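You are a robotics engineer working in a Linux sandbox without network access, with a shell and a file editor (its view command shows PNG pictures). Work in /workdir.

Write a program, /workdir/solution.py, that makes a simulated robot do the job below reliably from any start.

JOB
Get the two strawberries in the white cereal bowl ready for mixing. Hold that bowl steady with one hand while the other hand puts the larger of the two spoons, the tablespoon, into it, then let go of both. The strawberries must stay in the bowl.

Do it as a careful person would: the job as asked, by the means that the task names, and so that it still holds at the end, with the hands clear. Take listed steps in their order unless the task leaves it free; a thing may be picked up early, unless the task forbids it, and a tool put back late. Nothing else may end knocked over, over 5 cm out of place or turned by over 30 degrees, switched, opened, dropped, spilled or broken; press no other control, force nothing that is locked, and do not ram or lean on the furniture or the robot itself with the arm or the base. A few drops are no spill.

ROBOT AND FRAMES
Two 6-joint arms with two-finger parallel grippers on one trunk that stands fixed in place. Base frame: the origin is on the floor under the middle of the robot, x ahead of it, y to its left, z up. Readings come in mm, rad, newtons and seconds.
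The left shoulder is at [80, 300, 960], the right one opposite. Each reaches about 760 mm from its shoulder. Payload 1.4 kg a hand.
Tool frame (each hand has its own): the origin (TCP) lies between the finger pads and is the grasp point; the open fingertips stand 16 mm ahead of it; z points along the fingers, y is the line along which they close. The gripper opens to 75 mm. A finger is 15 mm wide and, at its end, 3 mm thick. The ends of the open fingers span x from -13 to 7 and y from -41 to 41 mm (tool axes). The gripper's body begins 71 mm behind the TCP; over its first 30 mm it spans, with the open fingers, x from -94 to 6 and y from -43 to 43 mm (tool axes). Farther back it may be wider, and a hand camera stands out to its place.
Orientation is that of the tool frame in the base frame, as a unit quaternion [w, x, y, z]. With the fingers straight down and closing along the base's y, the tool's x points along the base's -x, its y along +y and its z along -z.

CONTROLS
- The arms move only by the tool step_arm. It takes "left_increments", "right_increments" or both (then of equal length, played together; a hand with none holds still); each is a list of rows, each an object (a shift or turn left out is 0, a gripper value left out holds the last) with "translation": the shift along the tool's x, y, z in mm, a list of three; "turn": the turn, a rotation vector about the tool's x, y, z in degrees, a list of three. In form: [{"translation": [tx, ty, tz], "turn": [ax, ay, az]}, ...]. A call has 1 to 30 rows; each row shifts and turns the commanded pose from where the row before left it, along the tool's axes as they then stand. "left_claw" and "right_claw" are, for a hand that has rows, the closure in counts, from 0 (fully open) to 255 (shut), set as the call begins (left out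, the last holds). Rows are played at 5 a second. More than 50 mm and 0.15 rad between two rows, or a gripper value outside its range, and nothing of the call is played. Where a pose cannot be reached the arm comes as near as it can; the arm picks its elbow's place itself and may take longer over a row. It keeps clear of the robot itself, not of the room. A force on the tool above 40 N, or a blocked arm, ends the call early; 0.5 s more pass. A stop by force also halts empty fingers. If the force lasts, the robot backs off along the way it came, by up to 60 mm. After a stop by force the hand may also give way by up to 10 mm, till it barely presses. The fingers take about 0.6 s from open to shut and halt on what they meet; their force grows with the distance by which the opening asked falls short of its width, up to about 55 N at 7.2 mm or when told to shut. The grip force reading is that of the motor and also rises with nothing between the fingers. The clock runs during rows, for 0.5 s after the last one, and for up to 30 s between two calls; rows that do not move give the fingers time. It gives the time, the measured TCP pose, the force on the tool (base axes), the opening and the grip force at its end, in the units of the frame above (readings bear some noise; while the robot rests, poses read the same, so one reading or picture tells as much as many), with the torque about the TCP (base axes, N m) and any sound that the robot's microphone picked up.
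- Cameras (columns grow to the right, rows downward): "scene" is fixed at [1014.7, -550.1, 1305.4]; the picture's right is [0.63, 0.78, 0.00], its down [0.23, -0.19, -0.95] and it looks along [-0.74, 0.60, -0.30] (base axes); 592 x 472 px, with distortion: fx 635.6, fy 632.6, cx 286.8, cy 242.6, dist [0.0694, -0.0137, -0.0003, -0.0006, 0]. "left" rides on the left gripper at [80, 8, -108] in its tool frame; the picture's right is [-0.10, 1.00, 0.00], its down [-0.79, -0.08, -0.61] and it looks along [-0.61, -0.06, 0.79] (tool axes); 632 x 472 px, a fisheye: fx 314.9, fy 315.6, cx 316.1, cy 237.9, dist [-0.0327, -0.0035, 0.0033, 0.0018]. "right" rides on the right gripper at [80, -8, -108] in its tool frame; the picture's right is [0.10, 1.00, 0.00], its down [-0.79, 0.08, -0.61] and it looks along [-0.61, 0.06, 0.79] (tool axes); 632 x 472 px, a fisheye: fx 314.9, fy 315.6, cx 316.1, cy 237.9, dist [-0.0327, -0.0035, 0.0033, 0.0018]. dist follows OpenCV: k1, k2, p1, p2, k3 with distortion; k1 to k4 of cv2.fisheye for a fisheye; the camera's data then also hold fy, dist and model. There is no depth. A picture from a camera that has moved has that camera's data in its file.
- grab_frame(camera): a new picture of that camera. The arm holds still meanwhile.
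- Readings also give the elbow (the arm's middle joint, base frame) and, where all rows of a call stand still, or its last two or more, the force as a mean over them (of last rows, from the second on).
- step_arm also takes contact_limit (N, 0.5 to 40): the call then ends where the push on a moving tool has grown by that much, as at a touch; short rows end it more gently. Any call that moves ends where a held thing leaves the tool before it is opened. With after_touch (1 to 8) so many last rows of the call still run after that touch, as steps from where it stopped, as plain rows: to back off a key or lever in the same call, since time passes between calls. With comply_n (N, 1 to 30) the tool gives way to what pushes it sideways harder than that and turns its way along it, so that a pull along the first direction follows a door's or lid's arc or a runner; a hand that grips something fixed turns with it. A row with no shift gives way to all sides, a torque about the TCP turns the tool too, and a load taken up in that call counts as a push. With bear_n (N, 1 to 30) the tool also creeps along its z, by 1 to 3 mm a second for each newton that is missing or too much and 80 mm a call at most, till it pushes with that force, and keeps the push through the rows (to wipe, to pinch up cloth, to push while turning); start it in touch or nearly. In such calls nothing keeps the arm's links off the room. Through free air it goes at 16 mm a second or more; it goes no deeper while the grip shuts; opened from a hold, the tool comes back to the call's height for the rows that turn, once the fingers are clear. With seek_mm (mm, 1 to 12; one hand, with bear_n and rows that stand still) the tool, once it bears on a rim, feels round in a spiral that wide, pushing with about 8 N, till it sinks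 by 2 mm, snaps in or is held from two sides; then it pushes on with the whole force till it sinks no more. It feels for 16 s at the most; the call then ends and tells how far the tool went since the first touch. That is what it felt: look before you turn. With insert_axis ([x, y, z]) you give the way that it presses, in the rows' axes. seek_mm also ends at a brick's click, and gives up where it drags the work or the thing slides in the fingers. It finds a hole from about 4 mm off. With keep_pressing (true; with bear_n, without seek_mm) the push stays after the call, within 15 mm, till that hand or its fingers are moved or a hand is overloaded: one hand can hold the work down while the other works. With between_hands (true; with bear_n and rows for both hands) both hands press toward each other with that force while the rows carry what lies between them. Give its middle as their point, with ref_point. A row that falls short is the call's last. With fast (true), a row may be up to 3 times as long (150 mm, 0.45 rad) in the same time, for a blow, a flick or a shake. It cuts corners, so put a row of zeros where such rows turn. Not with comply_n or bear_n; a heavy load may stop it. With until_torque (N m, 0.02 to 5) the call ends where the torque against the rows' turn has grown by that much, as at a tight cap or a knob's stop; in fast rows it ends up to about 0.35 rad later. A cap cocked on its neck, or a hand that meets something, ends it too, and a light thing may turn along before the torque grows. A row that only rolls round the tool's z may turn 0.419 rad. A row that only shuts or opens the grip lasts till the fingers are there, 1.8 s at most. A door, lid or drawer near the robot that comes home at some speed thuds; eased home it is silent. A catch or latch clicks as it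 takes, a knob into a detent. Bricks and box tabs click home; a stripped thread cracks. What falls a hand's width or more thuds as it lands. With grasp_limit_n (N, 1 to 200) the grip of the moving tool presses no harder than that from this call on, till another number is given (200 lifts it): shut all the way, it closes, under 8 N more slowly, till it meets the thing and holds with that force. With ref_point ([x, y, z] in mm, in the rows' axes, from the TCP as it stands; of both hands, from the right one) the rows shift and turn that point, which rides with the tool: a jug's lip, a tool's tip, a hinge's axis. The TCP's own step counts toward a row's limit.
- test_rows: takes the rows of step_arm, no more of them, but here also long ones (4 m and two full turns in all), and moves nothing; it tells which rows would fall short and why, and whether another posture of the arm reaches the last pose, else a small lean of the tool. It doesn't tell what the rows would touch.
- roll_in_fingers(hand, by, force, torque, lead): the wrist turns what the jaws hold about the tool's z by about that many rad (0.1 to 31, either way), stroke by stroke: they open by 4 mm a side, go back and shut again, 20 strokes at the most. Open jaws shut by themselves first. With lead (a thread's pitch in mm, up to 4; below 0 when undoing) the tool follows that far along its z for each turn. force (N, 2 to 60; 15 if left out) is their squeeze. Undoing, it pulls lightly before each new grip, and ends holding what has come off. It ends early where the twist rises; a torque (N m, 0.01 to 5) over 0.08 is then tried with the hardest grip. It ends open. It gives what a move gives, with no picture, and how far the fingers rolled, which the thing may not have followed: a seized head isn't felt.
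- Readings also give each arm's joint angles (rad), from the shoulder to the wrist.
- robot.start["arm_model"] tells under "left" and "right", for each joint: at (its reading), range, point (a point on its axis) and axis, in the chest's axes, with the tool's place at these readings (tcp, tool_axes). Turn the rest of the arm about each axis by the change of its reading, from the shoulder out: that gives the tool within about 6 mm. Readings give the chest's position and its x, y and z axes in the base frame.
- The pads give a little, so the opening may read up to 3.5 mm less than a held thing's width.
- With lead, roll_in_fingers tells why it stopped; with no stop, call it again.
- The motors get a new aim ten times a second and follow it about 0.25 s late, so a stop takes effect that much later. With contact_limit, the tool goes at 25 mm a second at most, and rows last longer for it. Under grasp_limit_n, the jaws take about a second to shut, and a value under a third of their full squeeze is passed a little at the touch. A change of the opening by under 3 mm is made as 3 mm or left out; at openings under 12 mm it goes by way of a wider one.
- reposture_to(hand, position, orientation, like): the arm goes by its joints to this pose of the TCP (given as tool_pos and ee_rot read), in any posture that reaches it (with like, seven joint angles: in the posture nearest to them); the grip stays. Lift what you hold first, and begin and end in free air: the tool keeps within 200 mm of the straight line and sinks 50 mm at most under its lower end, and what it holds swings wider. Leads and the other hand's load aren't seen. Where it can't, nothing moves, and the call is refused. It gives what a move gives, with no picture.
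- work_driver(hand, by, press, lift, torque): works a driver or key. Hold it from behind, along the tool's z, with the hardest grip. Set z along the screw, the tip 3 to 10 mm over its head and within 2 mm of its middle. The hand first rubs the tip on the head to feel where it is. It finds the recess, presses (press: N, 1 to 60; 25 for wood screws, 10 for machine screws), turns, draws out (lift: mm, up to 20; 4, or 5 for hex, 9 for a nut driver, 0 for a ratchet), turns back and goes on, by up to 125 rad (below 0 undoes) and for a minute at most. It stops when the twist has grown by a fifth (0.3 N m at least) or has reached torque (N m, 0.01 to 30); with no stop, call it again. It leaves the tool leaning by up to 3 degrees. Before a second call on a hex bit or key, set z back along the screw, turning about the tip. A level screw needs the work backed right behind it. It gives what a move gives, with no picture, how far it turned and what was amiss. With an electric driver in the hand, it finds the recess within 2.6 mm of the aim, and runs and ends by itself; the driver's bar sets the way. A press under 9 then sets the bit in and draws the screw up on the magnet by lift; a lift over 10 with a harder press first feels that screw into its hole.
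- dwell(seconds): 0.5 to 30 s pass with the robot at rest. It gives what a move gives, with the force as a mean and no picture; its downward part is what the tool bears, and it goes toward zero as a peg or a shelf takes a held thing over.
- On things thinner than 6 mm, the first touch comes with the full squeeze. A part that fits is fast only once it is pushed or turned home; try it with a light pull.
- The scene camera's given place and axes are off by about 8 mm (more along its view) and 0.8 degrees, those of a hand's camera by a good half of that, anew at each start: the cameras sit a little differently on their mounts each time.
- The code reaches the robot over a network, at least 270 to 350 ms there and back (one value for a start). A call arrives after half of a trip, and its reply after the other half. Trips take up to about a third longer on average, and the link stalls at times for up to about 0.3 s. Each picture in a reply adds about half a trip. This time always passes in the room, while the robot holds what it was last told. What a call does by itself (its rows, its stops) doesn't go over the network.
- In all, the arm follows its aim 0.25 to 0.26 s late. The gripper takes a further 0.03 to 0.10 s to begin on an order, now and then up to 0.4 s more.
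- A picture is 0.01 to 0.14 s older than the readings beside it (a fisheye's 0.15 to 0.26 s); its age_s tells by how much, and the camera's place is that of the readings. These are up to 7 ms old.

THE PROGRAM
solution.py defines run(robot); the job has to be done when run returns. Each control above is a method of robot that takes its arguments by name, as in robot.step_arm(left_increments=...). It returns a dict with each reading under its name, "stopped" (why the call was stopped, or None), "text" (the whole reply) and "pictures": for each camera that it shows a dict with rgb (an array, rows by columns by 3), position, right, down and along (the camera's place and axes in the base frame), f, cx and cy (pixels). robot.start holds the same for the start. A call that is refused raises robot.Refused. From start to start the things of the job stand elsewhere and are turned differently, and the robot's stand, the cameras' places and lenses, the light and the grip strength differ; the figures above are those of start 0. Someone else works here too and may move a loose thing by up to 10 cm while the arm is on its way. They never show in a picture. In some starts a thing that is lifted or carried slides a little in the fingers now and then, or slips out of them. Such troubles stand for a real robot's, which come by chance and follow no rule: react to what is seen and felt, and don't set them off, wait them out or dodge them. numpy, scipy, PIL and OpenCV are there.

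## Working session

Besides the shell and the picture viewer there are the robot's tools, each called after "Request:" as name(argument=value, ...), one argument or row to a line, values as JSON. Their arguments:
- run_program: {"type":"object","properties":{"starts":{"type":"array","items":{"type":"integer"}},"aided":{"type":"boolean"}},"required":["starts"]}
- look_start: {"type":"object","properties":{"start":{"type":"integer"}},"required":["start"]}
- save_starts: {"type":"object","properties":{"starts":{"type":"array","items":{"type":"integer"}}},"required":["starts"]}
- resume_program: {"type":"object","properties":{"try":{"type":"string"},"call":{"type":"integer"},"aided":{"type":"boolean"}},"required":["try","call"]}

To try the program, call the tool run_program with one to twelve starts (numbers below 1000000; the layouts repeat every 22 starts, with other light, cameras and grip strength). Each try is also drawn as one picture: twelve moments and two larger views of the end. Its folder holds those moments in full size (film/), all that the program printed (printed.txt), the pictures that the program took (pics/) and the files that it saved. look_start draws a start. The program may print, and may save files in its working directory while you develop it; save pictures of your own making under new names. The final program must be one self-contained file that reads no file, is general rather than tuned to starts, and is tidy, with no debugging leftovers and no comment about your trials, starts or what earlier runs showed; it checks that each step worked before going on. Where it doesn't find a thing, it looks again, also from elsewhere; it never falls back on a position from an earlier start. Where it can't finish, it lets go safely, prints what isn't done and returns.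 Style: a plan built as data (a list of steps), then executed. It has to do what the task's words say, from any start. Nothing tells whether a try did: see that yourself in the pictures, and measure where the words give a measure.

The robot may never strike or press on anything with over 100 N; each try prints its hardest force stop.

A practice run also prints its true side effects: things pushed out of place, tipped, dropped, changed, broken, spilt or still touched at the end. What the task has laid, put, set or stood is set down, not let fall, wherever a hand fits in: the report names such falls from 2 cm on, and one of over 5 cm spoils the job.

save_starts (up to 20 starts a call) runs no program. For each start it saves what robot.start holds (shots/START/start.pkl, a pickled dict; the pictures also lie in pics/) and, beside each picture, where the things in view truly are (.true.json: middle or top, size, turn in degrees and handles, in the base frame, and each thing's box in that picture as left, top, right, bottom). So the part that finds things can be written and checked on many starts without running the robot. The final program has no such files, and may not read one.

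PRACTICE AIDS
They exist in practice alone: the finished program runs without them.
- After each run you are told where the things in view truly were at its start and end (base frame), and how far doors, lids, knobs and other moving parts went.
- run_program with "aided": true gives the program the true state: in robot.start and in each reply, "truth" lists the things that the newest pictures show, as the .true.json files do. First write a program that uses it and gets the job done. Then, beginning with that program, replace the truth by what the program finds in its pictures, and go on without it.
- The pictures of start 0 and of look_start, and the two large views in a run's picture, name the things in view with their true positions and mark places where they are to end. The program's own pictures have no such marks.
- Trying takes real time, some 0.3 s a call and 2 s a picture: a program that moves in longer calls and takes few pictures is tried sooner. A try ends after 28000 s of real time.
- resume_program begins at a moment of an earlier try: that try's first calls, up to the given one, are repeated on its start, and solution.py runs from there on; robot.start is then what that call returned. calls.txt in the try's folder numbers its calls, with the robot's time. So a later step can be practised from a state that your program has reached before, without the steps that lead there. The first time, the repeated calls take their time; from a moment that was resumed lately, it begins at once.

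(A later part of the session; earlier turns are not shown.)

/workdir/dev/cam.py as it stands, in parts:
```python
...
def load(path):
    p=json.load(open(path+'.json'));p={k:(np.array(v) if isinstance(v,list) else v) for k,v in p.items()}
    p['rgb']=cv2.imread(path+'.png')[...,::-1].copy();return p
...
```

View /workdir/dev/m0.png

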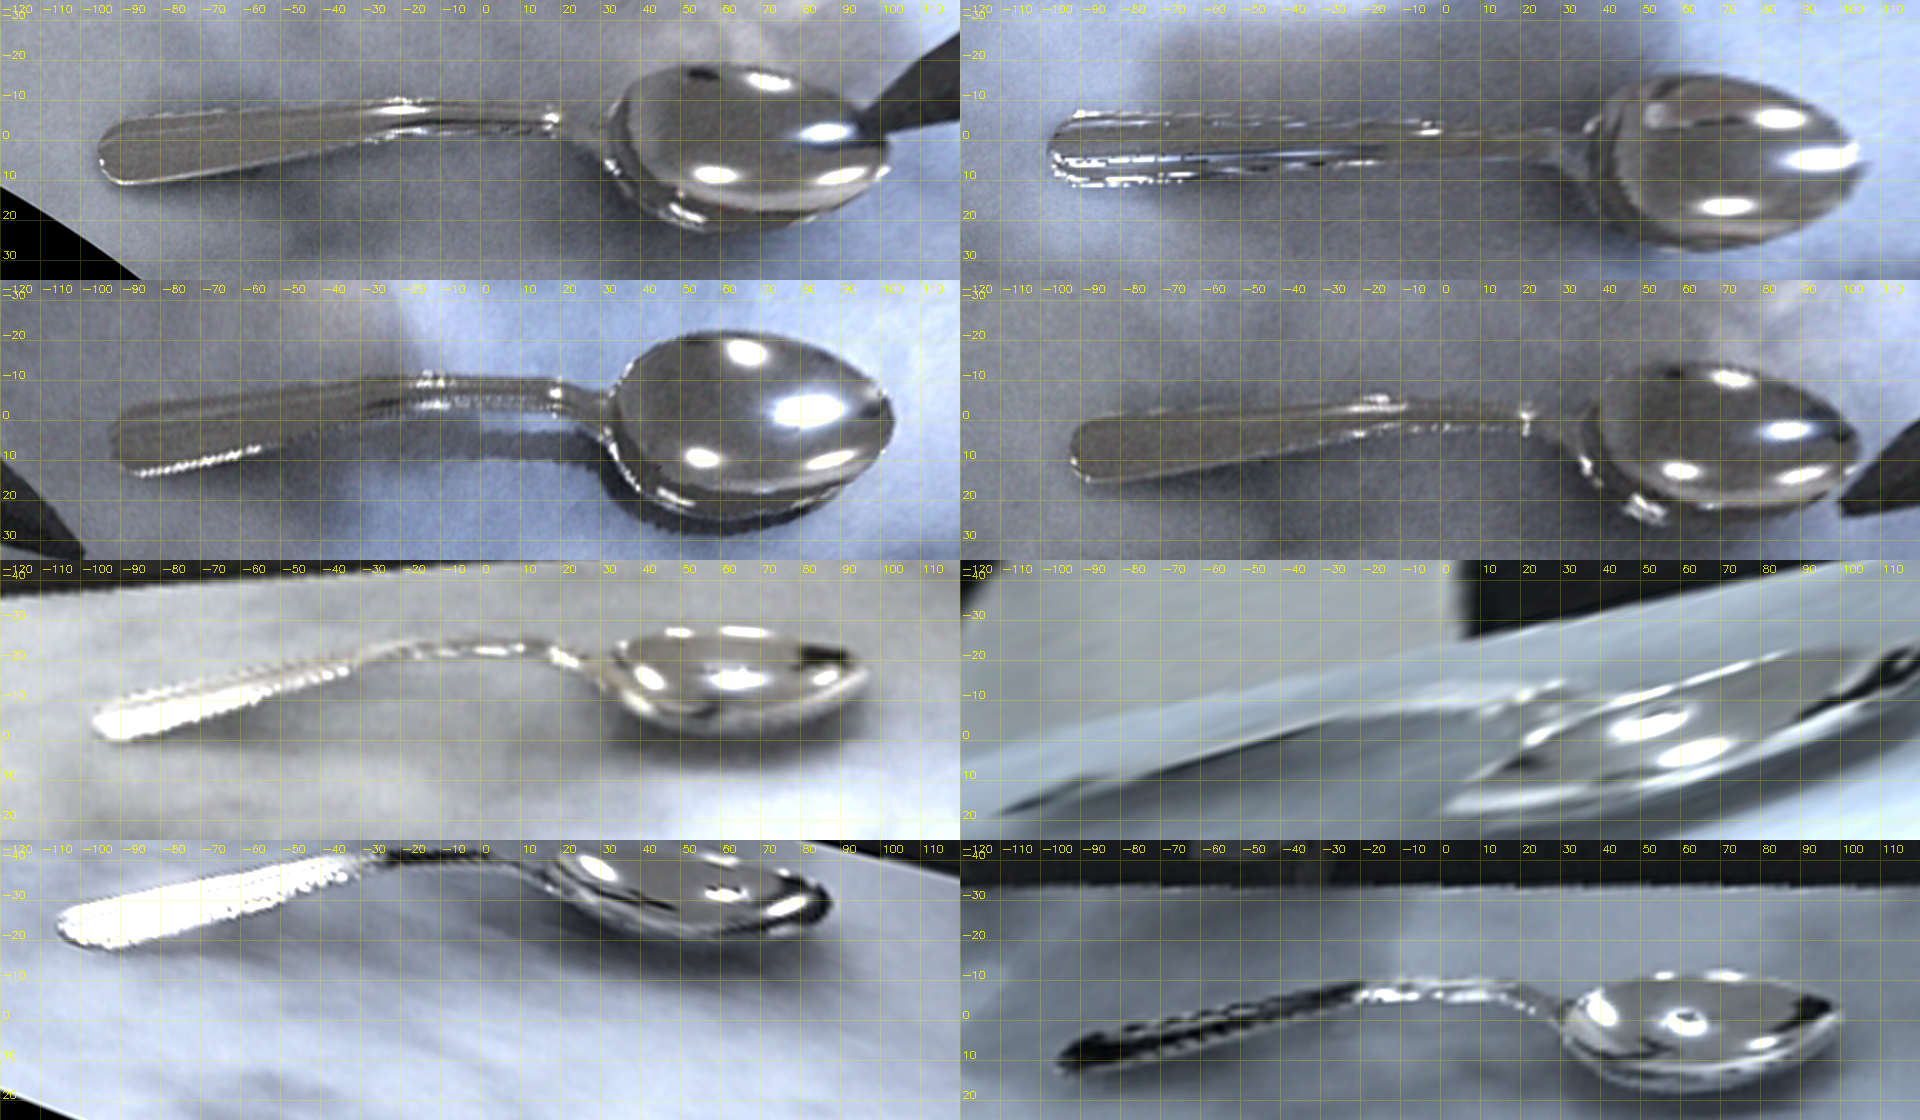

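View /workdir/dev/m1.png

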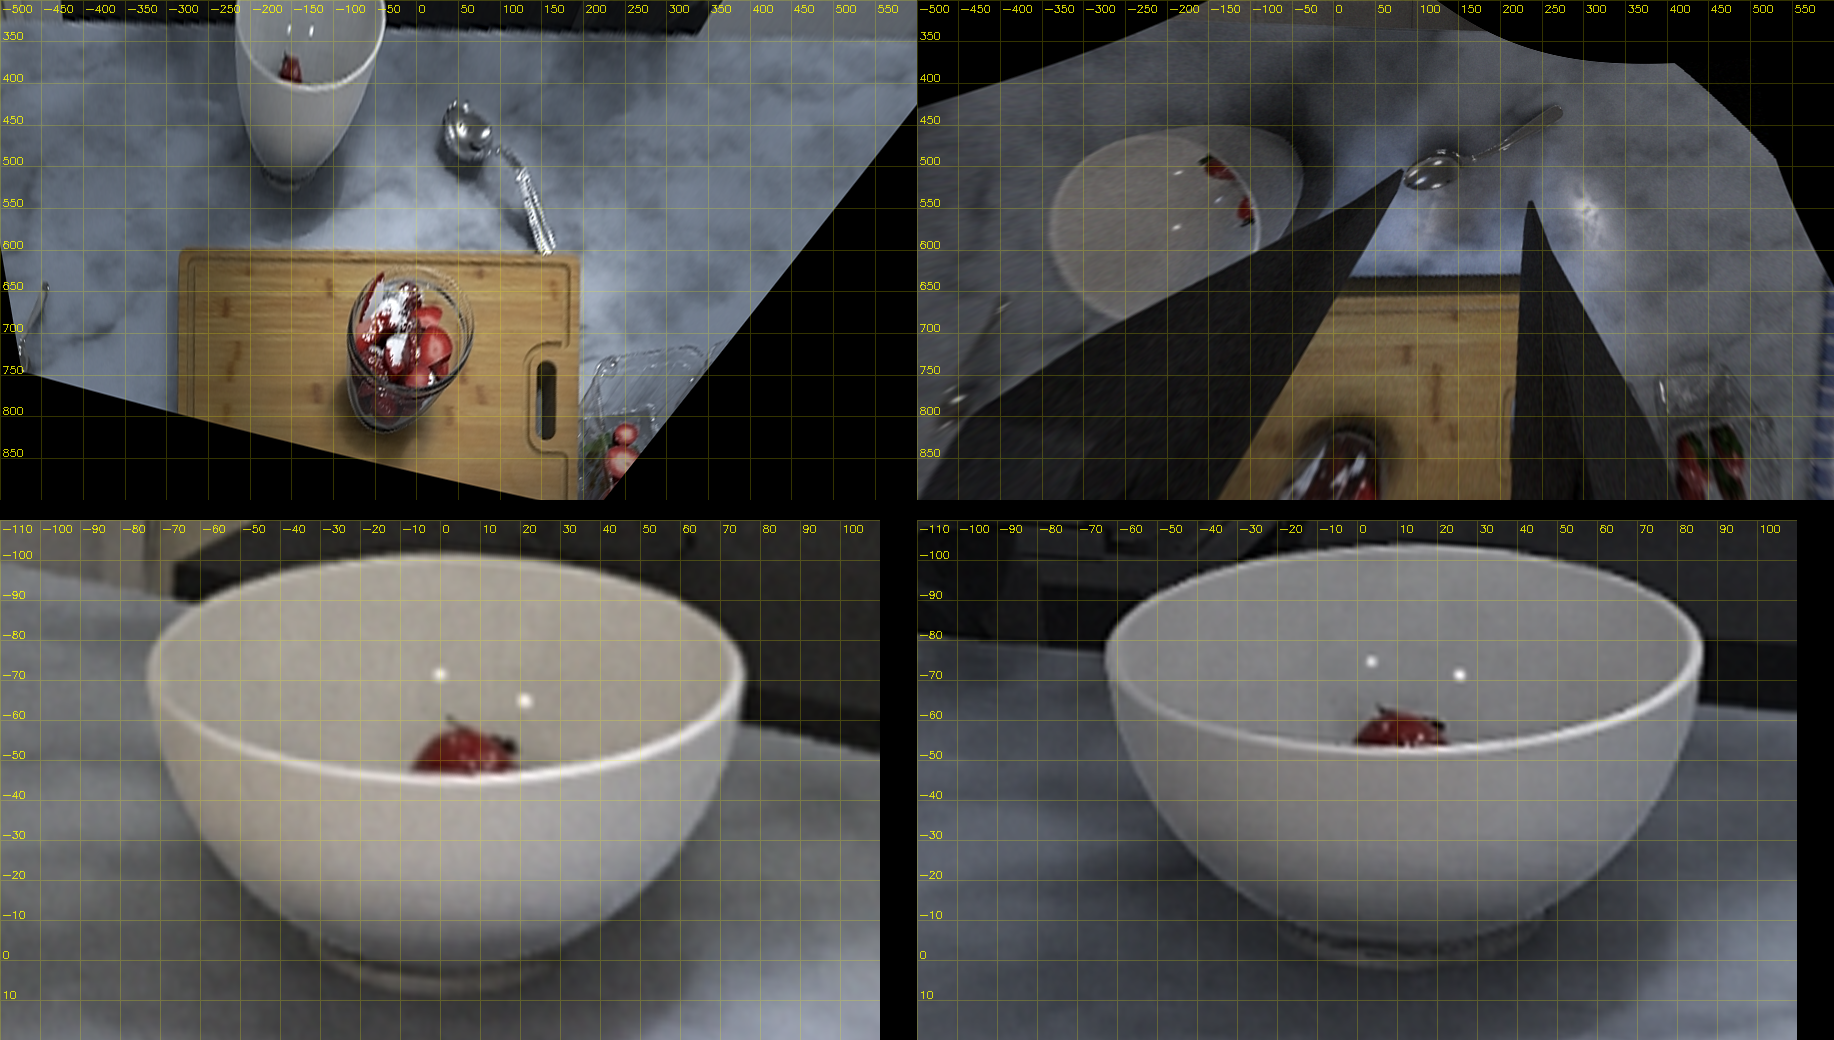

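```bash
cd /workdir/dev; cat > reach.py <<'E'
import numpy as np,pickle,json
from scipy.spatial.transform import Rotation as Rot
def shift(x=0,y=0,z=0):
    T=np.eye(4);T[:3,3]=x,y,z;return T
def turn(ax,d):
    T=np.eye(4);T[:3,:3]=Rot.from_euler(ax,d,degrees=True).as_matrix();return T
DOWN=np.diag([-1.,1,-1,1])
def ik(T,by):
    W=(T@[-44,0,-166.3,1])[:3]-[60,by,960]
    q1=np.arctan2(W[1],W[0])
    M=(turn('z',-np.degrees(q1))@T@DOWN)[:3,:3]
    p,q5,q6=Rot.from_matrix(M).as_euler('YXZ')
    r=np.hypot(W[0],W[1])-20+73.9*np.sin(p);h=W[2]+73.9*np.cos(p);d=np.hypot(r,h)
    L1,L2=264,252.3
    bend=np.arccos(np.clip((d*d-L1*L1-L2*L2)/(2*L1*L2),-1,1))
    q2=np.arctan2(r,h)-np.arctan2(L2*np.sin(bend),L1+L2*np.cos(bend));q3=bend+0.24
    q4=np.pi+p-q2-q3
    return np.array([q1,q2,q3,q4,q5,q6]),L1+L2-d
if __name__=='__main__':
  for i in range(22):
    d=pickle.load(open(f'../shots/{i}/start.pkl','rb'))
    T={t['name']:t for t in json.load(open(f'../shots/{i}/pics/000_scene.true.json'))['things']}
    b=T['dessert bowl']['centre'];s=T['tablespoon']
    if i<2:
        q=d['left_ee_rot'];X=shift(*d['left_tool_pos']);X[:3,:3]=Rot.from_quat([*q[1:],q[0]]).as_matrix();print(ik(X,300)[0].round(3),d['left_joint angles'])
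    out=[]
    for psi in(-45,-55,-70):
      for beta in range(30,80,2):
        G=shift(-58,0,16*np.cos(np.radians(beta))+7*np.sin(np.radians(beta)))@turn('y',-beta)@DOWN
        P=shift(b[0],b[1],900)@turn('z',psi)@shift(-73,0,68)@turn('y',19)@shift(32,0,-16)
        q,m=ik(P@G,300)
        if m>10: out.append(beta);break
      else: out.append(None)
    S=shift(*s['centre'][:2],900)@turn('z',s['yaw']);g=[]
    for flip in(0,180):
        best=None
        for beta in range(-35,36,5):
            for gam in range(-30,31,5):
                q,m=ik(S@shift(-8,0,20)@turn('x',gam)@turn('y',-beta)@turn('z',flip)@DOWN,300)
                if m>8 and abs(q[5])<1.98 and abs(q[3])<1.45:
                    c=abs(gam)*3+abs(beta)
                    if best is None or c<best[0]: best=(c,beta,gam,int(np.degrees(q[5])))
        g.append(best and best[1:])
    print(i,b[:2],'beta needed',out,'spoon',s['centre'][:2],s['yaw'],g)
E
python3 reach.py
```

```text
[ 0.006  0.464  1.623  1.049 -0.008 -0.006] [-0.005, 0.464, 0.0, 1.623, 1.049, 1.564, -0.005]
0 [600.0, -100.0] beta needed [56, 60, 68] spoon [513.0, 151.0] -126.0 [(0, 0, -103), (-15, 0, 70)]
[-0.192  0.133  2.074  0.931  0.003  0.192] [0.19, 0.134, 0.0, 2.073, 0.932, 1.573, 0.19]
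1 [500.0, -150.0] beta needed [48, 48, 52] spoon [532.0, 95.0] -137.0 [(-15, 0, -105), (-30, 0, 67)]
2 [500.0, -100.0] beta needed [40, 42, 46] spoon [468.0, 227.0] -129.0 [(-5, 0, -112), (0, 0, 55)]
3 [500.0, -50.0] beta needed [34, 34, 38] spoon [472.0, 190.0] -65.0 [(0, 0, -46), (30, -30, 112)]
4 [500.0, -100.0] beta needed [40, 42, 46] spoon [518.0, 73.0] 39.0 [(25, 0, 67), (10, 0, -106)]
5 [500.0, -50.0] beta needed [34, 34, 38] spoon [494.0, 200.0] -16.0 [(5, 0, -2), None]
6 [450.0, -150.0] beta needed [40, 40, 44] spoon [510.0, 81.0] -89.0 [(20, 0, -64), (5, 0, 109)]
7 [500.0, -100.0] beta needed [40, 42, 46] spoon [473.0, 105.0] -136.0 [(0, 0, -106), (-5, 0, 64)]
8 [450.0, -150.0] beta needed [40, 40, 44] spoon [385.0, 180.0] -82.0 [(0, 0, -56), (0, 0, 110)]
9 [500.0, -150.0] beta needed [48, 48, 52] spoon [431.0, 180.0] 170.0 [None, (0, 0, 6)]
10 [500.0, -150.0] beta needed [48, 48, 52] spoon [459.0, 51.0] -10.0 [(10, 0, 21), None]
11 [450.0, -150.0] beta needed [40, 40, 44] spoon [379.0, 148.0] 78.0 [(0, 0, 97), (0, 0, -68)]
12 [550.0, -100.0] beta needed [48, 50, 56] spoon [470.0, 188.0] 18.0 [(0, 0, 30), None]
13 [500.0, -50.0] beta needed [34, 34, 38] spoon [482.0, 137.0] 54.0 [(0, 0, 70), (0, 0, -98)]
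14 [500.0, -150.0] beta needed [48, 48, 52] spoon [488.0, 67.0] 172.0 [None, (-15, 0, 19)]
15 [500.0, -50.0] beta needed [34, 34, 38] spoon [420.0, 220.0] 174.0 [None, (0, 0, 5)]
16 [500.0, -100.0] beta needed [40, 42, 46] spoon [422.0, 202.0] -62.0 [(0, 0, -43), (25, -30, 113)]
17 [500.0, -150.0] beta needed [48, 48, 52] spoon [433.0, 124.0] -88.0 [(0, 0, -58), (0, 0, 110)]
18 [500.0, -100.0] beta needed [40, 42, 46] spoon [456.0, 232.0] -152.0 [None, (0, 0, 33)]
19 [600.0, -200.0] beta needed [70, 70, 78] spoon [550.0, 121.0] 101.0 [(-20, 0, 113), (-30, 0, -59)]
20 [550.0, -50.0] beta needed [42, 44, 50] spoon [481.0, 121.0] -30.0 [(5, 0, -6), None]
21 [500.0, -100.0] beta needed [40, 42, 46] spoon [418.0, 117.0] -48.0 [(0, 0, -19), None]
```

```bash
cd /workdir; cat > dev/core.py <<'E'
import itertools

import cv2
import numpy as np
from scipy.spatial.transform import Rotation

COUNTER = 900.0                 # height of the worktop, mm
RIM_RADIUS, RIM_HEIGHT = 73.0, 68.0
WALL_LEAN = 13.0                # the bowl's wall just under the rim, degrees from upright

# The tablespoon as it lies: distance from its middle toward the head, half width, height of its edge.
SPOON = np.array([(-97.5, 0, 2), (-95, 5.5, 2.3), (-90, 8.5, 3), (-80, 8.7, 5.5), (-60, 7.5, 10.5),
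                  (-40, 5.7, 15.5), (-25, 4.5, 19), (-10, 3.7, 20), (5, 3.3, 20.3), (15, 3.3, 19.5),
                  (25, 4, 15), (30, 7, 11.5), (35, 13, 11), (45, 19, 11), (60, 22, 11.5),
                  (75, 19.5, 12.5), (87, 13.5, 13.5), (95, 6, 14), (97.5, 0, 14)])

# The hand apart from its fingers, as balls in the tool frame: x, y, z, radius.
HAND_BALLS = np.array([(x, y, -85, 18) for x in (-80, -45, -8) for y in (-38, 0, 38)]
                      + [(90, 0, -122, 24), (45, 0, -132, 10), (-44, 0, -130, 45), (-75, 0, -170, 55)], float)
DOWN = np.diag([-1.0, 1, -1, 1])  # fingers down, closing along y


def shift(x=0.0, y=0.0, z=0.0):
    pose = np.eye(4)
    pose[:3, 3] = x, y, z
    return pose


def turn(axis, degrees):
    c, s = np.cos(np.radians(degrees)), np.sin(np.radians(degrees))
    i, j = {"x": (1, 2), "y": (2, 0), "z": (0, 1)}[axis]
    pose = np.eye(4)
    pose[i, i], pose[i, j], pose[j, i], pose[j, j] = c, -s, s, c
    return pose


def apply(pose, points):
    return np.asarray(points, float) @ pose[:3, :3].T + pose[:3, 3]


def rotation_between(a, b):
    return Rotation.from_matrix(a[:3, :3].T @ b[:3, :3]).as_rotvec()


def heading_of(pose):
    return np.degrees(np.arctan2(pose[1, 0], pose[0, 0]))


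def wrap(degrees):
    return (degrees + 180) % 360 - 180


class Trouble(Exception):
    """A step did not work out."""


class Hand:
    """One arm: its kinematics, and moves to poses given in the base frame."""

    def __init__(self, robot, side):
        self.robot, self.side, self.reading = robot, side, robot.start
        self.aim = self.pose
        model = robot.start["arm_model"][side]
        point = np.array(model["point"]) + robot.start["chest position"]
        tcp, axes = np.array(model["tcp"]) + robot.start["chest position"], np.array(model["tool_axes"])
        roll_offset = axes @ (point[6] - tcp)
        self.wrist = np.array([roll_offset[0], 0, axes[2] @ (point[5] - tcp)])
        self.base = np.array([point[0, 0], point[0, 1], point[1, 2]])
        self.shoulder = np.linalg.norm(point[1, :2] - point[0, :2])
        self.upper, self.fore = np.linalg.norm(point[3] - point[1]), np.linalg.norm(point[4] - point[3])
        self.link = np.linalg.norm(apply(self.pose, self.wrist) - point[4])
        self.limits = np.diff(model["range"])[4:, 0] / 2

    @property
    def pose(self):
        w, x, y, z = self.reading[self.side + "_ee_rot"]
        pose = shift(*self.reading[self.side + "_tool_pos"])
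        pose[:3, :3] = Rotation.from_quat([x, y, z, w]).as_matrix()
        return pose

    @property
    def width(self):
        return self.reading[self.side + "_grip_width"]

    def posture(self, pose):
        """The arm's swing and the wrist's pitch, side bend and roll (rad) at this pose."""
        wrist = apply(pose, self.wrist) - self.base
        swing = np.arctan2(wrist[1], wrist[0])
        m = turn("z", -np.degrees(swing)) @ pose @ DOWN
        return np.array([swing, np.arctan2(m[0, 2], m[2, 2]), -np.arcsin(np.clip(m[1, 2], -1, 1)),
                         np.arctan2(m[1, 0], m[1, 1])])

    def slack(self, pose):
        """How far inside the arm's range a pose lies, in mm (a degree at a joint counts as 3 mm)."""
        _, pitch, side, roll = self.posture(pose)
        wrist = apply(pose, self.wrist) - self.base
        out = np.hypot(wrist[0], wrist[1]) - self.shoulder + self.link * np.sin(pitch)
        up = wrist[2] + self.link * np.cos(pitch)
        span = np.hypot(out, up)
        dip = np.arccos(np.clip((span ** 2 + self.fore ** 2 - self.upper ** 2) / (2 * span * self.fore), -1, 1))
        bend = np.pi + pitch - (np.arctan2(out, up) + dip) - 0.24
        joints = 3 * np.degrees(self.limits - np.abs([bend, side, roll])).min()
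        return min(joints, self.upper + self.fore - span, span - 170, out - 60)

    def play(self, poses, **options):
        """Lead the tool through these poses, one row each. Returns whether it got to the end."""
        for first in range(0, len(poses), 30):
            rows, last = [], self.aim
            for pose in poses[first:first + 30]:
                rows.append({"translation": (last[:3, :3].T @ (pose[:3, 3] - last[:3, 3])).tolist(),
                             "turn": np.degrees(rotation_between(last, pose)).tolist()})
                last = pose
            self.reading = self.robot.step_arm(**{self.side + "_increments": rows}, **options)
            astray = np.linalg.norm(self.pose[:3, 3] - last[:3, 3]) > 20
            print(f"   {self.side} t{self.reading['time']} n{len(rows)} pos {self.pose[:3,3]} err {np.round(self.pose[:3,3]-last[:3,3],1)} {np.degrees(rotation_between(last,self.pose)).round(1)} F {self.reading[self.side+'_ft_force']} w {self.width} gf {self.reading[self.side+'_finger_force']} {self.reading['stopped'] or ''} {options or ''}")  # DEBUG
            if self.reading["stopped"] or astray:
                self.aim = self.pose
                return False
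            self.aim = last
        return True

    def move(self, pose, step=20.0, **options):
        """Go in a straight line, `step` mm a row."""
        start, spin = self.aim, rotation_between(self.aim, pose)
        way = pose[:3, 3] - start[:3, 3]
        count = int(max(1, np.ceil(np.linalg.norm(way) / step), np.ceil(np.linalg.norm(spin) / (0.005 * step))))
        poses = []
        for part in np.arange(1, count + 1) / count:
            poses.append(shift(*(start[:3, 3] + part * way)))
            poses[-1][:3, :3] = start[:3, :3] @ Rotation.from_rotvec(part * spin).as_matrix()
        return self.play(poses, **options)

    def route(self, start, goal, step=25.0):
        """A straight way for the TCP on which the wrist's joints turn evenly."""
        a, b = self.posture(start), self.posture(goal)
        way = goal[:3, 3] - start[:3, 3]
        count = int(max(1, np.ceil(np.linalg.norm(way) / step), np.ceil(np.abs(b - a).sum() / min(0.13, 0.006 * step))))
        poses = []
        for part in np.arange(1, count + 1) / count:
            swing, pitch, side, roll = np.degrees(a + part * (b - a))
            poses.append(shift(*(start[:3, 3] + part * way)) @ turn("z", swing) @ turn("y", pitch)
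                         @ turn("x", side) @ turn("z", roll) @ DOWN)
        return poses

    def travel(self, goal, step=25.0):
        return self.play(self.route(self.aim, goal, step))

    def settle(self, pose, within=1.5, tries=4):
        """Correct for the joints' give till the readings show this pose."""
        for _ in range(tries):
            miss = pose[:3, 3] - self.pose[:3, 3]
            if np.linalg.norm(miss) < within:
                break
            self.move(shift(*miss) @ self.aim, 8)

    def fingers(self, opening, force=200):
        claw = int(round(255 * (1 - opening / 75)))
        self.play([self.aim] * (6 if opening == 0 else 3), **{self.side + "_claw": claw}, grasp_limit_n=force)
E
cat > dev/aided1.py <<'E'

import pickle
def truth(r):
    T={}
    for t in r['truth']: T.setdefault(t['name'],[]).append(t)
    return T
def lean_grasp(beta,s=-58):
    return shift(s,0,16*np.cos(np.radians(beta))+7*np.sin(np.radians(beta)))@turn('y',-beta)@DOWN
def laid(b,psi,pitch=19,s=-32):
    return shift(b[0],b[1],COUNTER)@turn('z',psi)@shift(-RIM_RADIUS,0,RIM_HEIGHT)@turn('y',pitch)@shift(-s,0,-np.interp(s,SPOON[:,0],SPOON[:,2])+1.5)
def run(robot):
    L,R=Hand(robot,'left'),Hand(robot,'right');log=[]
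    print(L.wrist,L.base,L.shoulder,L.upper,L.fore,L.link,L.limits)
    T=truth(robot.start);edge=[v for k,v in T.items() if 'cupboard door' in k][0][0]['centre'][0]-85
    def snap(c,tag):
        r=robot.grab_frame(camera=c);log.append((tag,c,r,L.pose,R.pose));T.update(truth(r))
        print(tag,c,[(k[:5],t['centre'],t['yaw'],t['tilt']) for k in('tablespoon','dessert bowl','strawberry') for t in truth(r).get(k,[])])
    def spoon():
        t=T['tablespoon'][0];return shift(*t['centre'][:2],COUNTER)@turn('z',t['yaw'])
    try:
        for h in(L,R):
            if h.aim[2,3]<1000: h.move(shift(z=1010-h.aim[2,3])@h.aim)
        for _ in range(4):
            snap('scene','find');S=spoon();b=T['dessert bowl'][0]['centre']
            goal=shift(edge+125,max(b[1]+330,220),COUNTER)@turn('z',-10)
            if np.linalg.norm((S-goal)[:2,3])<25 and abs(wrap(heading_of(S)+10))<15: break
            best=None
            for flip,beta,gam in itertools.product((0,180),range(-30,31,5),range(-20,21,10)):
                G=shift(-8,0,20)@turn('x',gam)@turn('y',-beta)@turn('z',flip)@DOWN
                if min(L.slack(S@G),L.slack(shift(z=60)@S@G))<8: continue
                for hd in range(-180,180,10):
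                    D=goal@turn('z',hd)
                    c=abs(hd)*2+abs(beta)+3*abs(gam)
                    if (best is None or c<best[0]) and min(L.slack(D@G),L.slack(shift(z=60)@D@G))>8: best=(c,G,D,flip,beta,gam,hd)
            _,G,D=best[:3];print('stage',best[3:])
            L.travel(shift(z=60)@S@G);snap('left','hover')
            if np.linalg.norm((spoon()-S)[:2,3])>5: continue
            L.fingers(40);L.move(shift(z=25)@S@G);snap('left','near')
            if np.linalg.norm((spoon()-S)[:2,3])>5: continue
            L.move(S@G,8);L.settle(S@G);snap('left','at');L.fingers(0,20)
            L.move(shift(z=35)@S@G,10);snap('left','lifted');snap('scene','lifted')
            L.travel(shift(z=35)@D@G,15);snap('left','carried');L.move(shift(z=1)@D@G,8);L.settle(shift(z=1)@D@G);snap('scene','down');L.fingers(50)
            L.move(shift(z=70)@D@G);snap('left','left it')
        # hold
        b=T['dessert bowl'][0]['centre'];best=None
        for az,lean,flip in itertools.product(range(-180,-89,5),range(-40,41,5),(0,180)):
            H=shift(b[0],b[1],COUNTER)@turn('z',az)@shift(RIM_RADIUS,0,RIM_HEIGHT)@turn('y',WALL_LEAN)@turn('x',lean)@turn('z',90+flip)@DOWN@shift(z=-2)
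            c=abs(az+135)+2*abs(lean)
            if min(R.slack(H),R.slack(H@shift(z=-60)))>8 and(best is None or c<best[0]):best=(c,H,az,lean,flip)
        H=best[1];print('hold',best[2:])
        R.travel(H@shift(z=-60));snap('right','hover');R.fingers(40);R.move(H@shift(z=-30));snap('right','near');R.move(H,8);R.settle(H);snap('right','at');R.fingers(0,12);snap('right','held');snap('scene','held')
        S=spoon();best=None
        for beta,psi,pitch,s in itertools.product(range(50,69,3),range(-75,-34,5),(19,16,13),(-32,-24)):
            G=lean_grasp(beta);P=laid(b,psi,pitch,s)
            c=abs(psi+65)*.3+abs(beta-55)*.5+(19-pitch)*2+(s+32)
            if L.slack(P@G)>10 and(best is None or c<best[0]):best=(c,G,P,beta,psi,pitch,s)
        _,G,P,beta,psi,pitch,s=best;print('place',best[3:],L.slack(S@G))
        L.travel(shift(z=70)@S@G);snap('left','hover2');L.move(shift(z=25)@S@G);snap('left','near2');L.fingers(40)
        L.move(shift(z=12)@S@G,5)
        L.move(shift(z=-10)@S@G,3,contact_limit=7);snap('left','at2');snap('scene','at2')
        L.fingers(0,22);snap('left','gripped')
        L.move(shift(z=100)@S@G,10);snap('left','lifted2');snap('scene','lifted2')
        A=shift(z=35)@laid(b,psi,0,s)
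        L.travel(A@G,15);snap('left','above');snap('right','above');snap('scene','above')
        L.move(shift(z=15)@P@G,10);snap('left','low');snap('right','low');snap('scene','low')
        L.move(P@G,3,contact_limit=7);L.settle(P@G);snap('left','in');snap('right','in');snap('scene','in')
        L.fingers(40);snap('right','released');snap('scene','released')
        L.move(shift(z=50)@L.aim@shift(z=-30),10);snap('left','away')
        R.fingers(40);R.move(H@shift(z=-60),10);snap('right','away');snap('scene','end')
    finally:
        pickle.dump(log,open('log.pkl','wb'))
E
cat dev/core.py dev/aided1.py > solution.py
```

```text
(no output)
```

Request:
run_program(
  starts=[1],
  aided=true,
)

```text
start 1: the program ran to its end; ended at 149 s after 110 calls; force stops 0; side effects: spoon was dropped, not set down; tablespoon was let fall 6 cm into its place; picture: runs/005_start1/film.png
truly, at the start (base frame, mm): tablespoon middle [532.0, 95.0, 910.0], turned -137.0 degrees; dessert bowl middle [500.0, -150.0, 934.0], turned -90.0 degrees; strawberry middle [482.0, -157.0, 921.0], turned -62.0 degrees; right island cupboard door middle [429.0, -229.0, 511.0], turned to 0.0 degrees (shut 0.0, open 108.0); left island cupboard door middle [429.0, 129.0, 511.0], turned to 0.0 degrees (shut 0.0, open 108.0); top cutlery unit drawer middle [628.0, 532.0, 780.0], slid to 0.0 (shut 0.0, open 475.0)
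truly, at the end (base frame, mm): tablespoon middle [484.0, -30.0, 910.0], turned -42.0 degrees; dessert bowl middle [499.0, -150.0, 934.0], turned -89.0 degrees; strawberry middle [495.0, -162.0, 923.0], turned -62.0 degrees; strawberry middle [514.0, -136.0, 921.0], turned -79.0 degrees; strawberry slice middle [766.0, -43.0, 958.0], turned 0.0 degrees; strawberry slice middle [772.0, -86.0, 964.0], turned -121.0 degrees; strawberry slice middle [776.0, -66.0, 956.0], turned 68.0 degrees; strawberry slice middle [777.0, -27.0, 956.0], turned 157.0 degrees; strawberry slice middle [787.0, -73.0, 941.0], turned -134.0 degrees; strawberry slice middle [791.0, -46.0, 954.0], turned -1.0 degrees; strawberry slice middle [796.0, -80.0, 958.0], turned 11.0 degrees; strawberry slice middle [804.0, -41.0, 959.0], turned -82.0 degrees; strawberry slice middle [807.0, -18.0, 956.0], turned 110.0 degrees; glass bowl middle [807.0, -46.0, 943.0], turned -90.0 degrees; strawberry slice middle [815.0, -9.0, 951.0], turned -86.0 degrees; cutting board middle [800.0, -50.0, 909.0], turned -90.0 degrees
truly, parts that move: right island cupboard door turns from 0 (shut) to 108 (open) degrees: 0 at the start, 0 to 0 on the way, 0 at the end; left island cupboard door turns from 0 (shut) to 108 (open) degrees: 0 at the start, 0 to 0 on the way, 0 at the end; top cutlery unit drawer slides from 0 (shut) to 475 (open) mm: 0 at the start, 0 to 0 on the way, 0 at the end; clamshell lid turns from 0 (shut) to 180 (open) degrees: 180 at the start, 180 to 180 on the way, 180 at the end
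-1.5 10.7] [-0.3 -0.9  0.4] F [-3.8, 4.4, -1.2] w 0.0 gf 39.3  
   left t133.6 n2 pos [458.4 -61.3 966.6] err [ 1.5 -1.5  1.9] [0.1 0.1 0.2] F [8.5, -6.1, 3.0] w 0.0 gf 39.2  
   left t134.9 n2 pos [457.8 -61.  971.8] err [ 0.7 -1.3 -1.7] [0.2 0.2 0.1] F [-0.7, 1.6, -1.8] w 0.0 gf 39.6  
   left t135.9 n1 pos [457.9 -62.  977.1] err [-0.  -2.1 -0. ] [ 0.  -0.1  0.3] F [-3.4, 2.7, -2.8] w 0.0 gf 39.0  
in left [('table', [484.0, -30.0, 910.0], -42.0, 4), ('desse', [499.0, -150.0, 934.0], -89.0, 0), ('straw', [493.0, -162.0, 923.0], -62.0, 67), ('straw', [514.0, -136.0, 921.0], -79.0, 70)]
in right [('table', [484.0, -30.0, 910.0], -42.0, 4), ('desse', [499.0, -150.0, 934.0], -89.0, 0), ('straw', [493.0, -162.0, 923.0], -62.0, 67), ('straw', [514.0, -136.0, 921.0], -79.0, 70)]
in scene [('table', [484.0, -30.0, 910.0], -42.0, 4), ('desse', [499.0, -150.0, 934.0], -89.0, 0), ('straw', [493.0, -162.0, 923.0], -62.0, 67), ('straw', [514.0, -136.0, 921.0], -79.0, 70)]
   left t139.5 n3 pos [458.1 -61.8 980.7] err [ 0.2 -1.9  3.6] [-0.  -0.2  0.3] F [-3.0, 3.8, -1.2] w 40.0 gf 0.1  {'left_claw': 119, 'grasp_limit_n': 200}
released right [('table', [484.0, -30.0, 910.0], -42.0, 4), ('desse', [499.0, -150.0, 934.0], -89.0, 0), ('straw', [494.0, -162.0, 923.0], -62.0, 67), ('straw', [514.0, -136.0, 921.0], -79.0, 70)]
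released scene [('table', [484.0, -30.0, 910.0], -42.0, 4), ('desse', [499.0, -150.0, 934.0], -89.0, 0), ('straw', [494.0, -162.0, 923.0], -62.0, 67), ('straw', [514.0, -136.0, 921.0], -79.0, 70)]
   left t143.2 n8 pos [ 451.3  -47.3 1058.8] err [ 1.  -3.7  7.7] [-0.4 -0.6  0.3] F [-6.5, 3.7, -3.7] w 40.0 gf 0.0  
away left [('table', [484.0, -30.0, 910.0], -42.0, 4), ('desse', [499.0, -150.0, 934.0], -89.0, 0), ('straw', [494.0, -162.0, 923.0], -62.0, 67), ('straw', [514.0, -136.0, 921.0], -79.0, 70)]
   right t145.4 n3 pos [ 449.6 -200.2  969.4] err [0.7 3.2 2.1] [-0.9 -0.3 -0.2] F [0.3, -0.6, 0.0] w 40.3 gf 0.1  {'right_claw': 119, 'grasp_limit_n': 200}
   right t147.7 n7 pos [ 438.6 -209.6 1023.5] err [ 0.1  1.9 -4.9] [-0.1  0.1 -0. ] F [-1.1, 0.4, -2.4] w 40.3 gf 0.1  
away right [('table', [484.0, -30.0, 910.0], -42.0, 4), ('desse', [499.0, -150.0, 934.0], -89.0, 0), ('straw', [495.0, -162.0, 923.0], -62.0, 67), ('straw', [514.0, -136.0, 921.0], -79.0, 70)]
end scene [('table', [484.0, -30.0, 910.0], -42.0, 4), ('desse', [499.0, -150.0, 934.0], -89.0, 0), ('straw', [495.0, -162.0, 923.0], -62.0, 67), ('straw', [514.0, -136.0, 921.0], -79.0, 70)]
```

```bash
cd /workdir/runs/005_start1; sed -e "s/, ('straw.*//" -e "s/{'.*//" -e 's/the force on the tool changed.*//' printed.txt | cut -c1-150 | grep -v '^\(lifted\|held\|at2\|lifted2\|above\|low\|in\|released\) \(scene\|right\)' | head -95
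```

```text
[ -43.98066    0.      -166.37459] [ 59.9 300.1 959.9] 19.96496932128873 263.96327396060235 252.1615950139909 73.85199163480318 [1.53589 1.53589 2.059
   left t2.1 n7 pos [ 300.7  246.4 1008.7] err [ 1.3  0.9 -1.3] [-0.1  0.5 -0.1] F [-2.8, 0.9, -3.5] w 75.0 gf 0.1  
   right t4.6 n7 pos [ 298.2 -244.  1008.2] err [-1.7  1.5 -1.8] [ 0.1  0.6 -0. ] F [-1.7, -0.5, -3.3] w 75.0 gf 0.1  
find scene [('table', [532.0, 95.0, 910.0], -137.0, 4), ('desse', [500.0, -150.0, 934.0], -90.0, 0)
stage (0, 10, 20, 0)
   left t10.7 n23 pos [535.4 100.4 983.9] err [-2.5 -0.1  3.9] [-0.   0.2 -0. ] F [-12.1, 3.7, -5.3] w 75.0 gf 0.1  
hover left [('table', [514.0, 162.0, 910.0], -134.0, 3), ('desse', [500.0, -150.0, 934.0], -90.0, 0)
find scene [('table', [514.0, 162.0, 910.0], -134.0, 3), ('desse', [500.0, -150.0, 934.0], -90.0, 0)
stage (0, 0, 10, -30)
   left t13.3 n3 pos [522.5 163.6 976.1] err [ 2.9 -4.2 -3.9] [ 0.4 -0.3  0.5] F [8.9, -4.0, 2.7] w 75.0 gf 0.2  
hover left [('table', [514.0, 162.0, 910.0], -134.0, 4), ('desse', [500.0, -150.0, 934.0], -90.0, 0)
   left t15.6 n3 pos [522.  164.  975.4] err [ 2.4 -3.8 -4.6] [ 0.5 -0.3  0.4] F [4.2, -1.1, 0.9] w 40.0 gf 0.1  
   left t16.9 n2 pos [520.5 166.7 938. ] err [ 0.9 -1.1 -7. ] [ 0.9 -0.5  0.2] F [7.7, -3.7, 1.2] w 40.0 gf 0.0  
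near left [('table', [514.0, 162.0, 910.0], -134.0, 4), ('desse', [500.0, -150.0, 934.0], -90.0, 0)
   left t19.1 n4 pos [519.1 166.7 924.2] err [-0.5 -1.1  4.2] [ 0.4 -0.2  0.3] F [8.0, -2.5, 5.2] w 40.0 gf 0.1  
   left t20.2 n1 pos [519.1 166.9 923.9] err [-0.9 -1.9  8.1] [-0.  -0.2  0.3] F [6.4, -3.2, 7.4] w 40.0 gf 0.0  
   left t21.3 n1 pos [519.  167.1 923.9] err [-1.5 -2.6 12. ] [-0.3  0.1  0.3] F [5.3, -2.6, 7.6] w 40.0 gf 0.0  
   left t22.4 n1 pos [519.3 167.1 923.6] err [-1.7 -3.2 15.6] [-0.4  0.1  0.3] F [4.5, -3.6, 9.0] w 40.0 gf 0.0  
   left t23.5 n1 pos [519.3 167.1 923.6] err [-2.  -3.9 19.2] [-0.6  0.2  0.3] F [3.6, -3.4, 9.6] w 40.0 gf 0.1  
at left [('table', [514.0, 162.0, 910.0], -134.0, 4), ('desse', [500.0, -150.0, 934.0], -90.0, 0)
   left t27.9 n6 pos [521.  168.8 921.1] err [-0.3 -2.2 16.7] [-1.3  0.6 -0.1] F [-1.7, -0.6, 5.5] w 7.7 gf 29.2  
   left t30.0 n6 pos [517.3 167.4 955. ] err [-2.3 -0.4  0. ] [0. 0. 0.] F [-5.7, 3.7, -2.9] w 7.7 gf 29.1  
lifted left [('table', [510.0, 166.0, 944.0], -132.0, 6), ('desse', [500.0, -150.0, 934.0], -90.0, 0)
   left t36.5 n22 pos [464.6 222.9 952.5] err [ 1.7 -2.2 -2.5] [0.4 0.  0.5] F [-3.9, 0.5, -2.0] w 2.3 gf 0.1  
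carried left [('table', [462.0, 225.0, 910.0], -40.0, 4), ('desse', [500.0, -150.0, 934.0], -90.0, 0)
   left t37.8 n5 pos [464.1 223.3 952.6] err [ 1.2 -1.8 31.6] [0.4 0.1 0.5] F [-1.5, 0.4, 0.0] w 0.0 gf 39.8 stopped in row 1 (left hand): the held th
   left t39.4 n4 pos [465.3 225.1 939.9] err [ 2.4 -0.  18.9] [-1.4 -1.2 -0.2] F [4.4, -2.2, 8.7] w 0.0 gf 39.5  
   left t40.9 n3 pos [465.2 225.5 938.9] err [ 4.8  0.3 36.8] [-2.4 -2.6 -0.5] F [3.0, -1.1, 15.5] w 0.0 gf 39.0  
   left t42.4 n3 pos [464.7 225.6 938.2] err [ 1.8  0.5 17.2] [-1.5 -1.7 -0.1] F [-1.3, -0.9, 21.0] w 0.0 gf 39.1  
   left t43.8 n3 pos [466.  228.7 936.5] err [ 5.   4.  32.7] [-3.9 -2.5 -0.2] F [-0.3, -0.2, 25.8] w 0.0 gf 39.6  
down scene [('table', [465.0, 229.0, 911.0], -40.0, 21), ('desse', [500.0, -150.0, 934.0], -90.0, 0)
   left t46.3 n3 pos [474.3 237.3 942.8] err [8.3 8.6 6.3] [-2.9 -0.5  0.3] F [-2.1, 1.7, 25.7] w 49.1 gf 0.0  
   left t47.9 n3 pos [457.1 225.1 920.1] err [ -5.8  -0.  -69.9] [6.1 5.8 1.6] F [-7.8, 2.6, -2.9] w 49.8 gf 0.1  
left it left [('table', [465.0, 229.0, 910.0], -43.0, 6), ('desse', [500.0, -150.0, 934.0], -90.0, 0)
find scene [('table', [466.0, 229.0, 910.0], -43.0, 2), ('desse', [500.0, -150.0, 934.0], -90.0, 0)
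stage (0, 5, 0, 0)
   left t50.8 n4 pos [460.4 232.5 974. ] err [ 0.3 -2.  -6. ] [ 0.6  0.4 -0.9] F [-2.9, -0.4, -3.4] w 49.8 gf 0.0  
hover left [('table', [466.0, 229.0, 910.0], -43.0, 4), ('desse', [500.0, -150.0, 934.0], -90.0, 0)
   left t53.0 n3 pos [461.3 232.4 977.5] err [ 1.2 -2.1 -2.5] [ 0.1 -0.3 -0.9] F [6.2, -0.7, 2.0] w 39.8 gf 0.0  
   left t54.4 n2 pos [462.5 231.7 942.1] err [ 2.4 -2.8 -2.9] [ 0.2 -0.3 -0.9] F [11.3, -1.6, 2.0] w 39.8 gf 0.1  
near left [('table', [466.0, 229.0, 910.0], -43.0, 4), ('desse', [500.0, -150.0, 934.0], -90.0, 0)
   left t56.6 n4 pos [461.2 231.  919.8] err [ 1.1 -3.5 -0.2] [ 0.2 -0.4 -0.8] F [5.7, -1.8, 3.0] w 39.7 gf 0.1  
   left t57.8 n1 pos [460.9 232.3 919.9] err [ 1.8 -5.6 -0.3] [-0.1 -0.9 -0.9] F [6.6, -1.4, 2.5] w 39.7 gf 0.1  
   left t58.9 n1 pos [460.8 232.7 919.9] err [ 2.5 -7.4 -0.4] [-0.2 -1.1 -0.9] F [4.7, -1.7, 2.0] w 39.7 gf 0.1  
   left t60.0 n1 pos [460.7 233.  919.7] err [ 3.  -8.8 -0.7] [-0.1 -1.4 -0.7] F [-0.7, -1.6, 0.9] w 39.7 gf 0.0  
   left t61.0 n1 pos [460.7 233.2 919.9] err [  3.6 -10.1  -0.8] [ 0.  -1.4 -0.7] F [3.4, -2.1, 0.7] w 39.7 gf 0.1  
at left [('table', [466.0, 229.0, 910.0], -43.0, 4), ('desse', [500.0, -150.0, 934.0], -90.0, 0)
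   left t65.3 n6 pos [457.9 238.4 919.3] err [ 0.8 -4.9 -1.4] [ 0.3 -0.6 -1. ] F [3.8, -0.7, 1.1] w 8.2 gf 32.9  
   left t67.0 n4 pos [458.7 233.  956.3] err [-1.4 -1.5  1.3] [ 0.1 -1.  -0.7] F [-6.0, 1.0, -2.5] w 8.2 gf 33.0  
lifted left [('table', [467.0, 227.0, 948.0], -41.0, 1), ('desse', [500.0, -150.0, 934.0], -90.0, 0)
   left t70.7 n8 pos [458.8 218.7 956.9] err [-2.3 -2.7  1.9] [ 0.7 -0.6 -0.3] F [-5.1, 1.8, -2.4] w 8.2 gf 32.9  
carried left [('table', [471.0, 218.0, 949.0], -9.0, 3), ('desse', [500.0, -150.0, 934.0], -90.0, 0)
   left t73.1 n5 pos [462.8 217.6 924. ] err [ 1.7 -3.8  3. ] [ 0.6 -0.9 -0.4] F [0.5, 0.0, 0.5] w 8.2 gf 32.7  
   left t74.2 n1 pos [461.3 219.  917.8] err [ 1.9 -6.2 -0.2] [ 0.6 -0.6 -0.5] F [8.2, -3.5, 2.5] w 8.2 gf 33.2  
   left t75.3 n1 pos [461.1 223.4 918.1] err [ 1.8 -4.2 -3.1] [ 0.6 -0.4 -0.8] F [1.5, -1.3, -0.4] w 8.2 gf 32.8  
   left t76.4 n1 pos [458.7 223.6 919.5] err [-0.6 -2.  -4.6] [ 0.6  0.2 -0.8] F [-2.5, 0.6, -2.3] w 8.2 gf 32.7  
   left t77.5 n1 pos [462.2 221.4 926.5] err [ 0.5 -1.9  0.9] [ 0.6 -0.6 -0.6] F [-3.0, 0.9, -1.2] w 8.2 gf 33.5  
down scene [('table', [474.0, 222.0, 919.0], -8.0, 2), ('desse', [500.0, -150.0, 934.0], -90.0, 0)
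   left t79.8 n3 pos [462.2 221.6 926.8] err [ 0.5 -1.7  1.2] [ 0.6 -0.6 -0.6] F [-3.0, 0.9, -0.5] w 49.9 gf 0.1  
   left t81.5 n4 pos [463.9 220.5 991.6] err [ 2.8 -0.9  1.6] [ 0.7 -1.  -0.5] F [-8.3, 3.3, -3.7] w 49.9 gf 0.1  
left it left [('table', [474.0, 223.0, 910.0], -8.0, 4), ('desse', [500.0, -150.0, 934.0], -90.0, 0)
find scene [('table', [474.0, 223.0, 910.0], -8.0, 4), ('desse', [500.0, -150.0, 934.0], -90.0, 0)
hold (-135, 0, 0)
   right t85.4 n9 pos [ 434.2 -209.5 1025.4] err [-4.3  2.  -3. ] [ 0.5  0.1 -0.4] F [-7.9, -0.3, -4.5] w 75.0 gf 0.0  
hover right [('table', [474.0, 223.0, 910.0], -8.0, 4), ('desse', [500.0, -150.0, 934.0], -90.0, 0)
   right t87.7 n3 pos [ 434.2 -209.5 1025.7] err [-4.3  2.  -2.7] [ 0.4  0.2 -0.4] F [-4.6, -0.4, -2.2] w 40.0 gf 0.1  
   right t89.0 n2 pos [ 442.  -206.6 1000.2] err [-1.3  0.1  1. ] [-0.3 -0.3 -0.4] F [1.1, 0.1, 2.2] w 40.0 gf 0.0  
near right [('table', [474.0, 223.0, 910.0], -8.0, 4), ('desse', [500.0, -150.0, 934.0], -90.0, 0)
   right t91.3 n4 pos [ 447.2 -200.5  972.6] err [-0.9  1.4  2.7] [-0.4 -0.2 -0.4] F [1.9, -0.8, 1.6] w 40.0 gf 0.1  
   right t92.3 n1 pos [ 447.4 -201.2  970.7] err [-1.5  2.2  3.4] [-0.3 -0.2 -0.4] F [0.0, -0.6, 1.6] w 40.0 gf 0.1  
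at right [('table', [474.0, 223.0, 910.0], -8.0, 4), ('desse', [500.0, -150.0, 934.0], -90.0, 0)
   right t97.3 n6 pos [ 449.2 -200.   969.2] err [0.3 3.4 1.9] [-0.8 -0.2 -0.2] F [-2.6, -0.6, -0.6] w 5.3 gf 11.8  
place (56, -65, 19, -32) 40.65819162437239
   left t101.1 n8 pos [418.6 229.  984.8] err [ 2.  -2.1  0. ] [-0.1  0.2 -0.7] F [5.7, 0.1, 2.4] w 49.9 gf 0.1  
hover2 left [('table', [474.0, 223.0, 910.0], -8.0, 4), ('desse', [499.0, -150.0, 934.0], -89.0, 0)
   left t103.2 n3 pos [418.9 228.8 943.3] err [ 2.3 -2.3  3.5] [-0.2 -0.8 -0.7] F [0.6, 0.4, 1.7] w 49.9 gf 0.1  
near2 left [('table', [474.0, 223.0, 910.0], -8.0, 4), ('desse', [499.0, -150.0, 934.0], -89.0, 0)
   left t105.2 n3 pos [419.2 228.8 942.8] err [ 2.6 -2.3  3. ] [-0.2 -0.9 -0.8] F [0.1, 0.6, 1.4] w 39.8 gf 0.2  
   left t106.7 n3 pos [418.5 228.4 931.4] err [ 1.9 -2.7  4.6] [-0.2 -0.9 -0.8] F [0.4, 0.9, 2.5] w 39.8 gf 0.0  
   left t109.2 n8 pos [420.9 227.8 919.1] err [ 4.3 -3.3 14.3] [-0.2 -1.8 -0.8] F [-1.5, -1.4, -0.9] w 39.8 gf 0.1 stopped in row 8 (left hand): 
at2 left [('table', [474.0, 223.0, 910.0], -8.0, 4), ('desse', [499.0, -150.0, 934.0], -89.0, 0)
   left t113.8 n6 pos [419.6 227.6 918.8] err [-1.3 -0.2 -0.3] [-0.   1.   0.1] F [1.1, -0.4, -0.7] w 15.1 gf 18.6  
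gripped left [('table', [474.0, 221.0, 910.0], -7.0, 3), ('desse', [499.0, -150.0, 934.0], -89.0, 0)
   left t117.3 n10 pos [ 412.   231.6 1004.8] err [ -4.6   0.5 -10. ] [-0.   2.7 -0.4] F [0.4, -1.1, -3.7] w 15.1 gf 18.6  
lifted2 left [('table', [465.0, 223.0, 989.0], -8.0, 7), ('desse', [499.0, -150.0, 934.0], -89.0, 0)
   left t123.7 n20 pos [ 454.9  -40.1 1004.1] err [-3.3 20.2  2.2] [-3.   0.6 -3.4] F [-0.4, -0.2, -0.7] w 0.0 gf 38.7 stopped in row 19 (left hand): 
above left [('table', [484.0, -30.0, 910.0], -42.0, 4), ('desse', [499.0, -150.0, 934.0], -89.0, 0)
   left t127.8 n7 pos [458.9 -60.1 994.9] err [0.3 1.1 4.5] [-0.  -0.5 -0.3] F [-9.0, 7.9, -6.2] w 0.0 gf 39.7  
low left [('table', [484.0, -30.0, 910.0], -42.0, 4), ('desse', [499.0, -150.0, 934.0], -89.0, 0)
   left t130.9 n5 pos [457.7 -58.8 991. ] err [-0.9  2.4 15.6] [ 0.1  0.1 -0.5] F [-3.8, 2.5, -3.4] w 0.0 gf 39.4 stopped in row 3 (left hand): 
   left t132.3 n2 pos [460.3 -62.7 986.1] err [ 1.7 -1.5 10.7] [-0.3 -0.9  0.4] F [-3.8, 4.4, -1.2] w 0.0 gf 39.3  
   left t133.6 n2 pos [458.4 -61.3 966.6] err [ 1.5 -1.5  1.9] [0.1 0.1 0.2] F [8.5, -6.1, 3.0] w 0.0 gf 39.2  
   left t134.9 n2 pos [457.8 -61.  971.8] err [ 0.7 -1.3 -1.7] [0.2 0.2 0.1] F [-0.7, 1.6, -1.8] w 0.0 gf 39.6  
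   left t135.9 n1 pos [457.9 -62.  977.1] err [-0.  -2.1 -0. ] [ 0.  -0.1  0.3] F [-3.4, 2.7, -2.8] w 0.0 gf 39.0  
in left [('table', [484.0, -30.0, 910.0], -42.0, 4), ('desse', [499.0, -150.0, 934.0], -89.0, 0)
```

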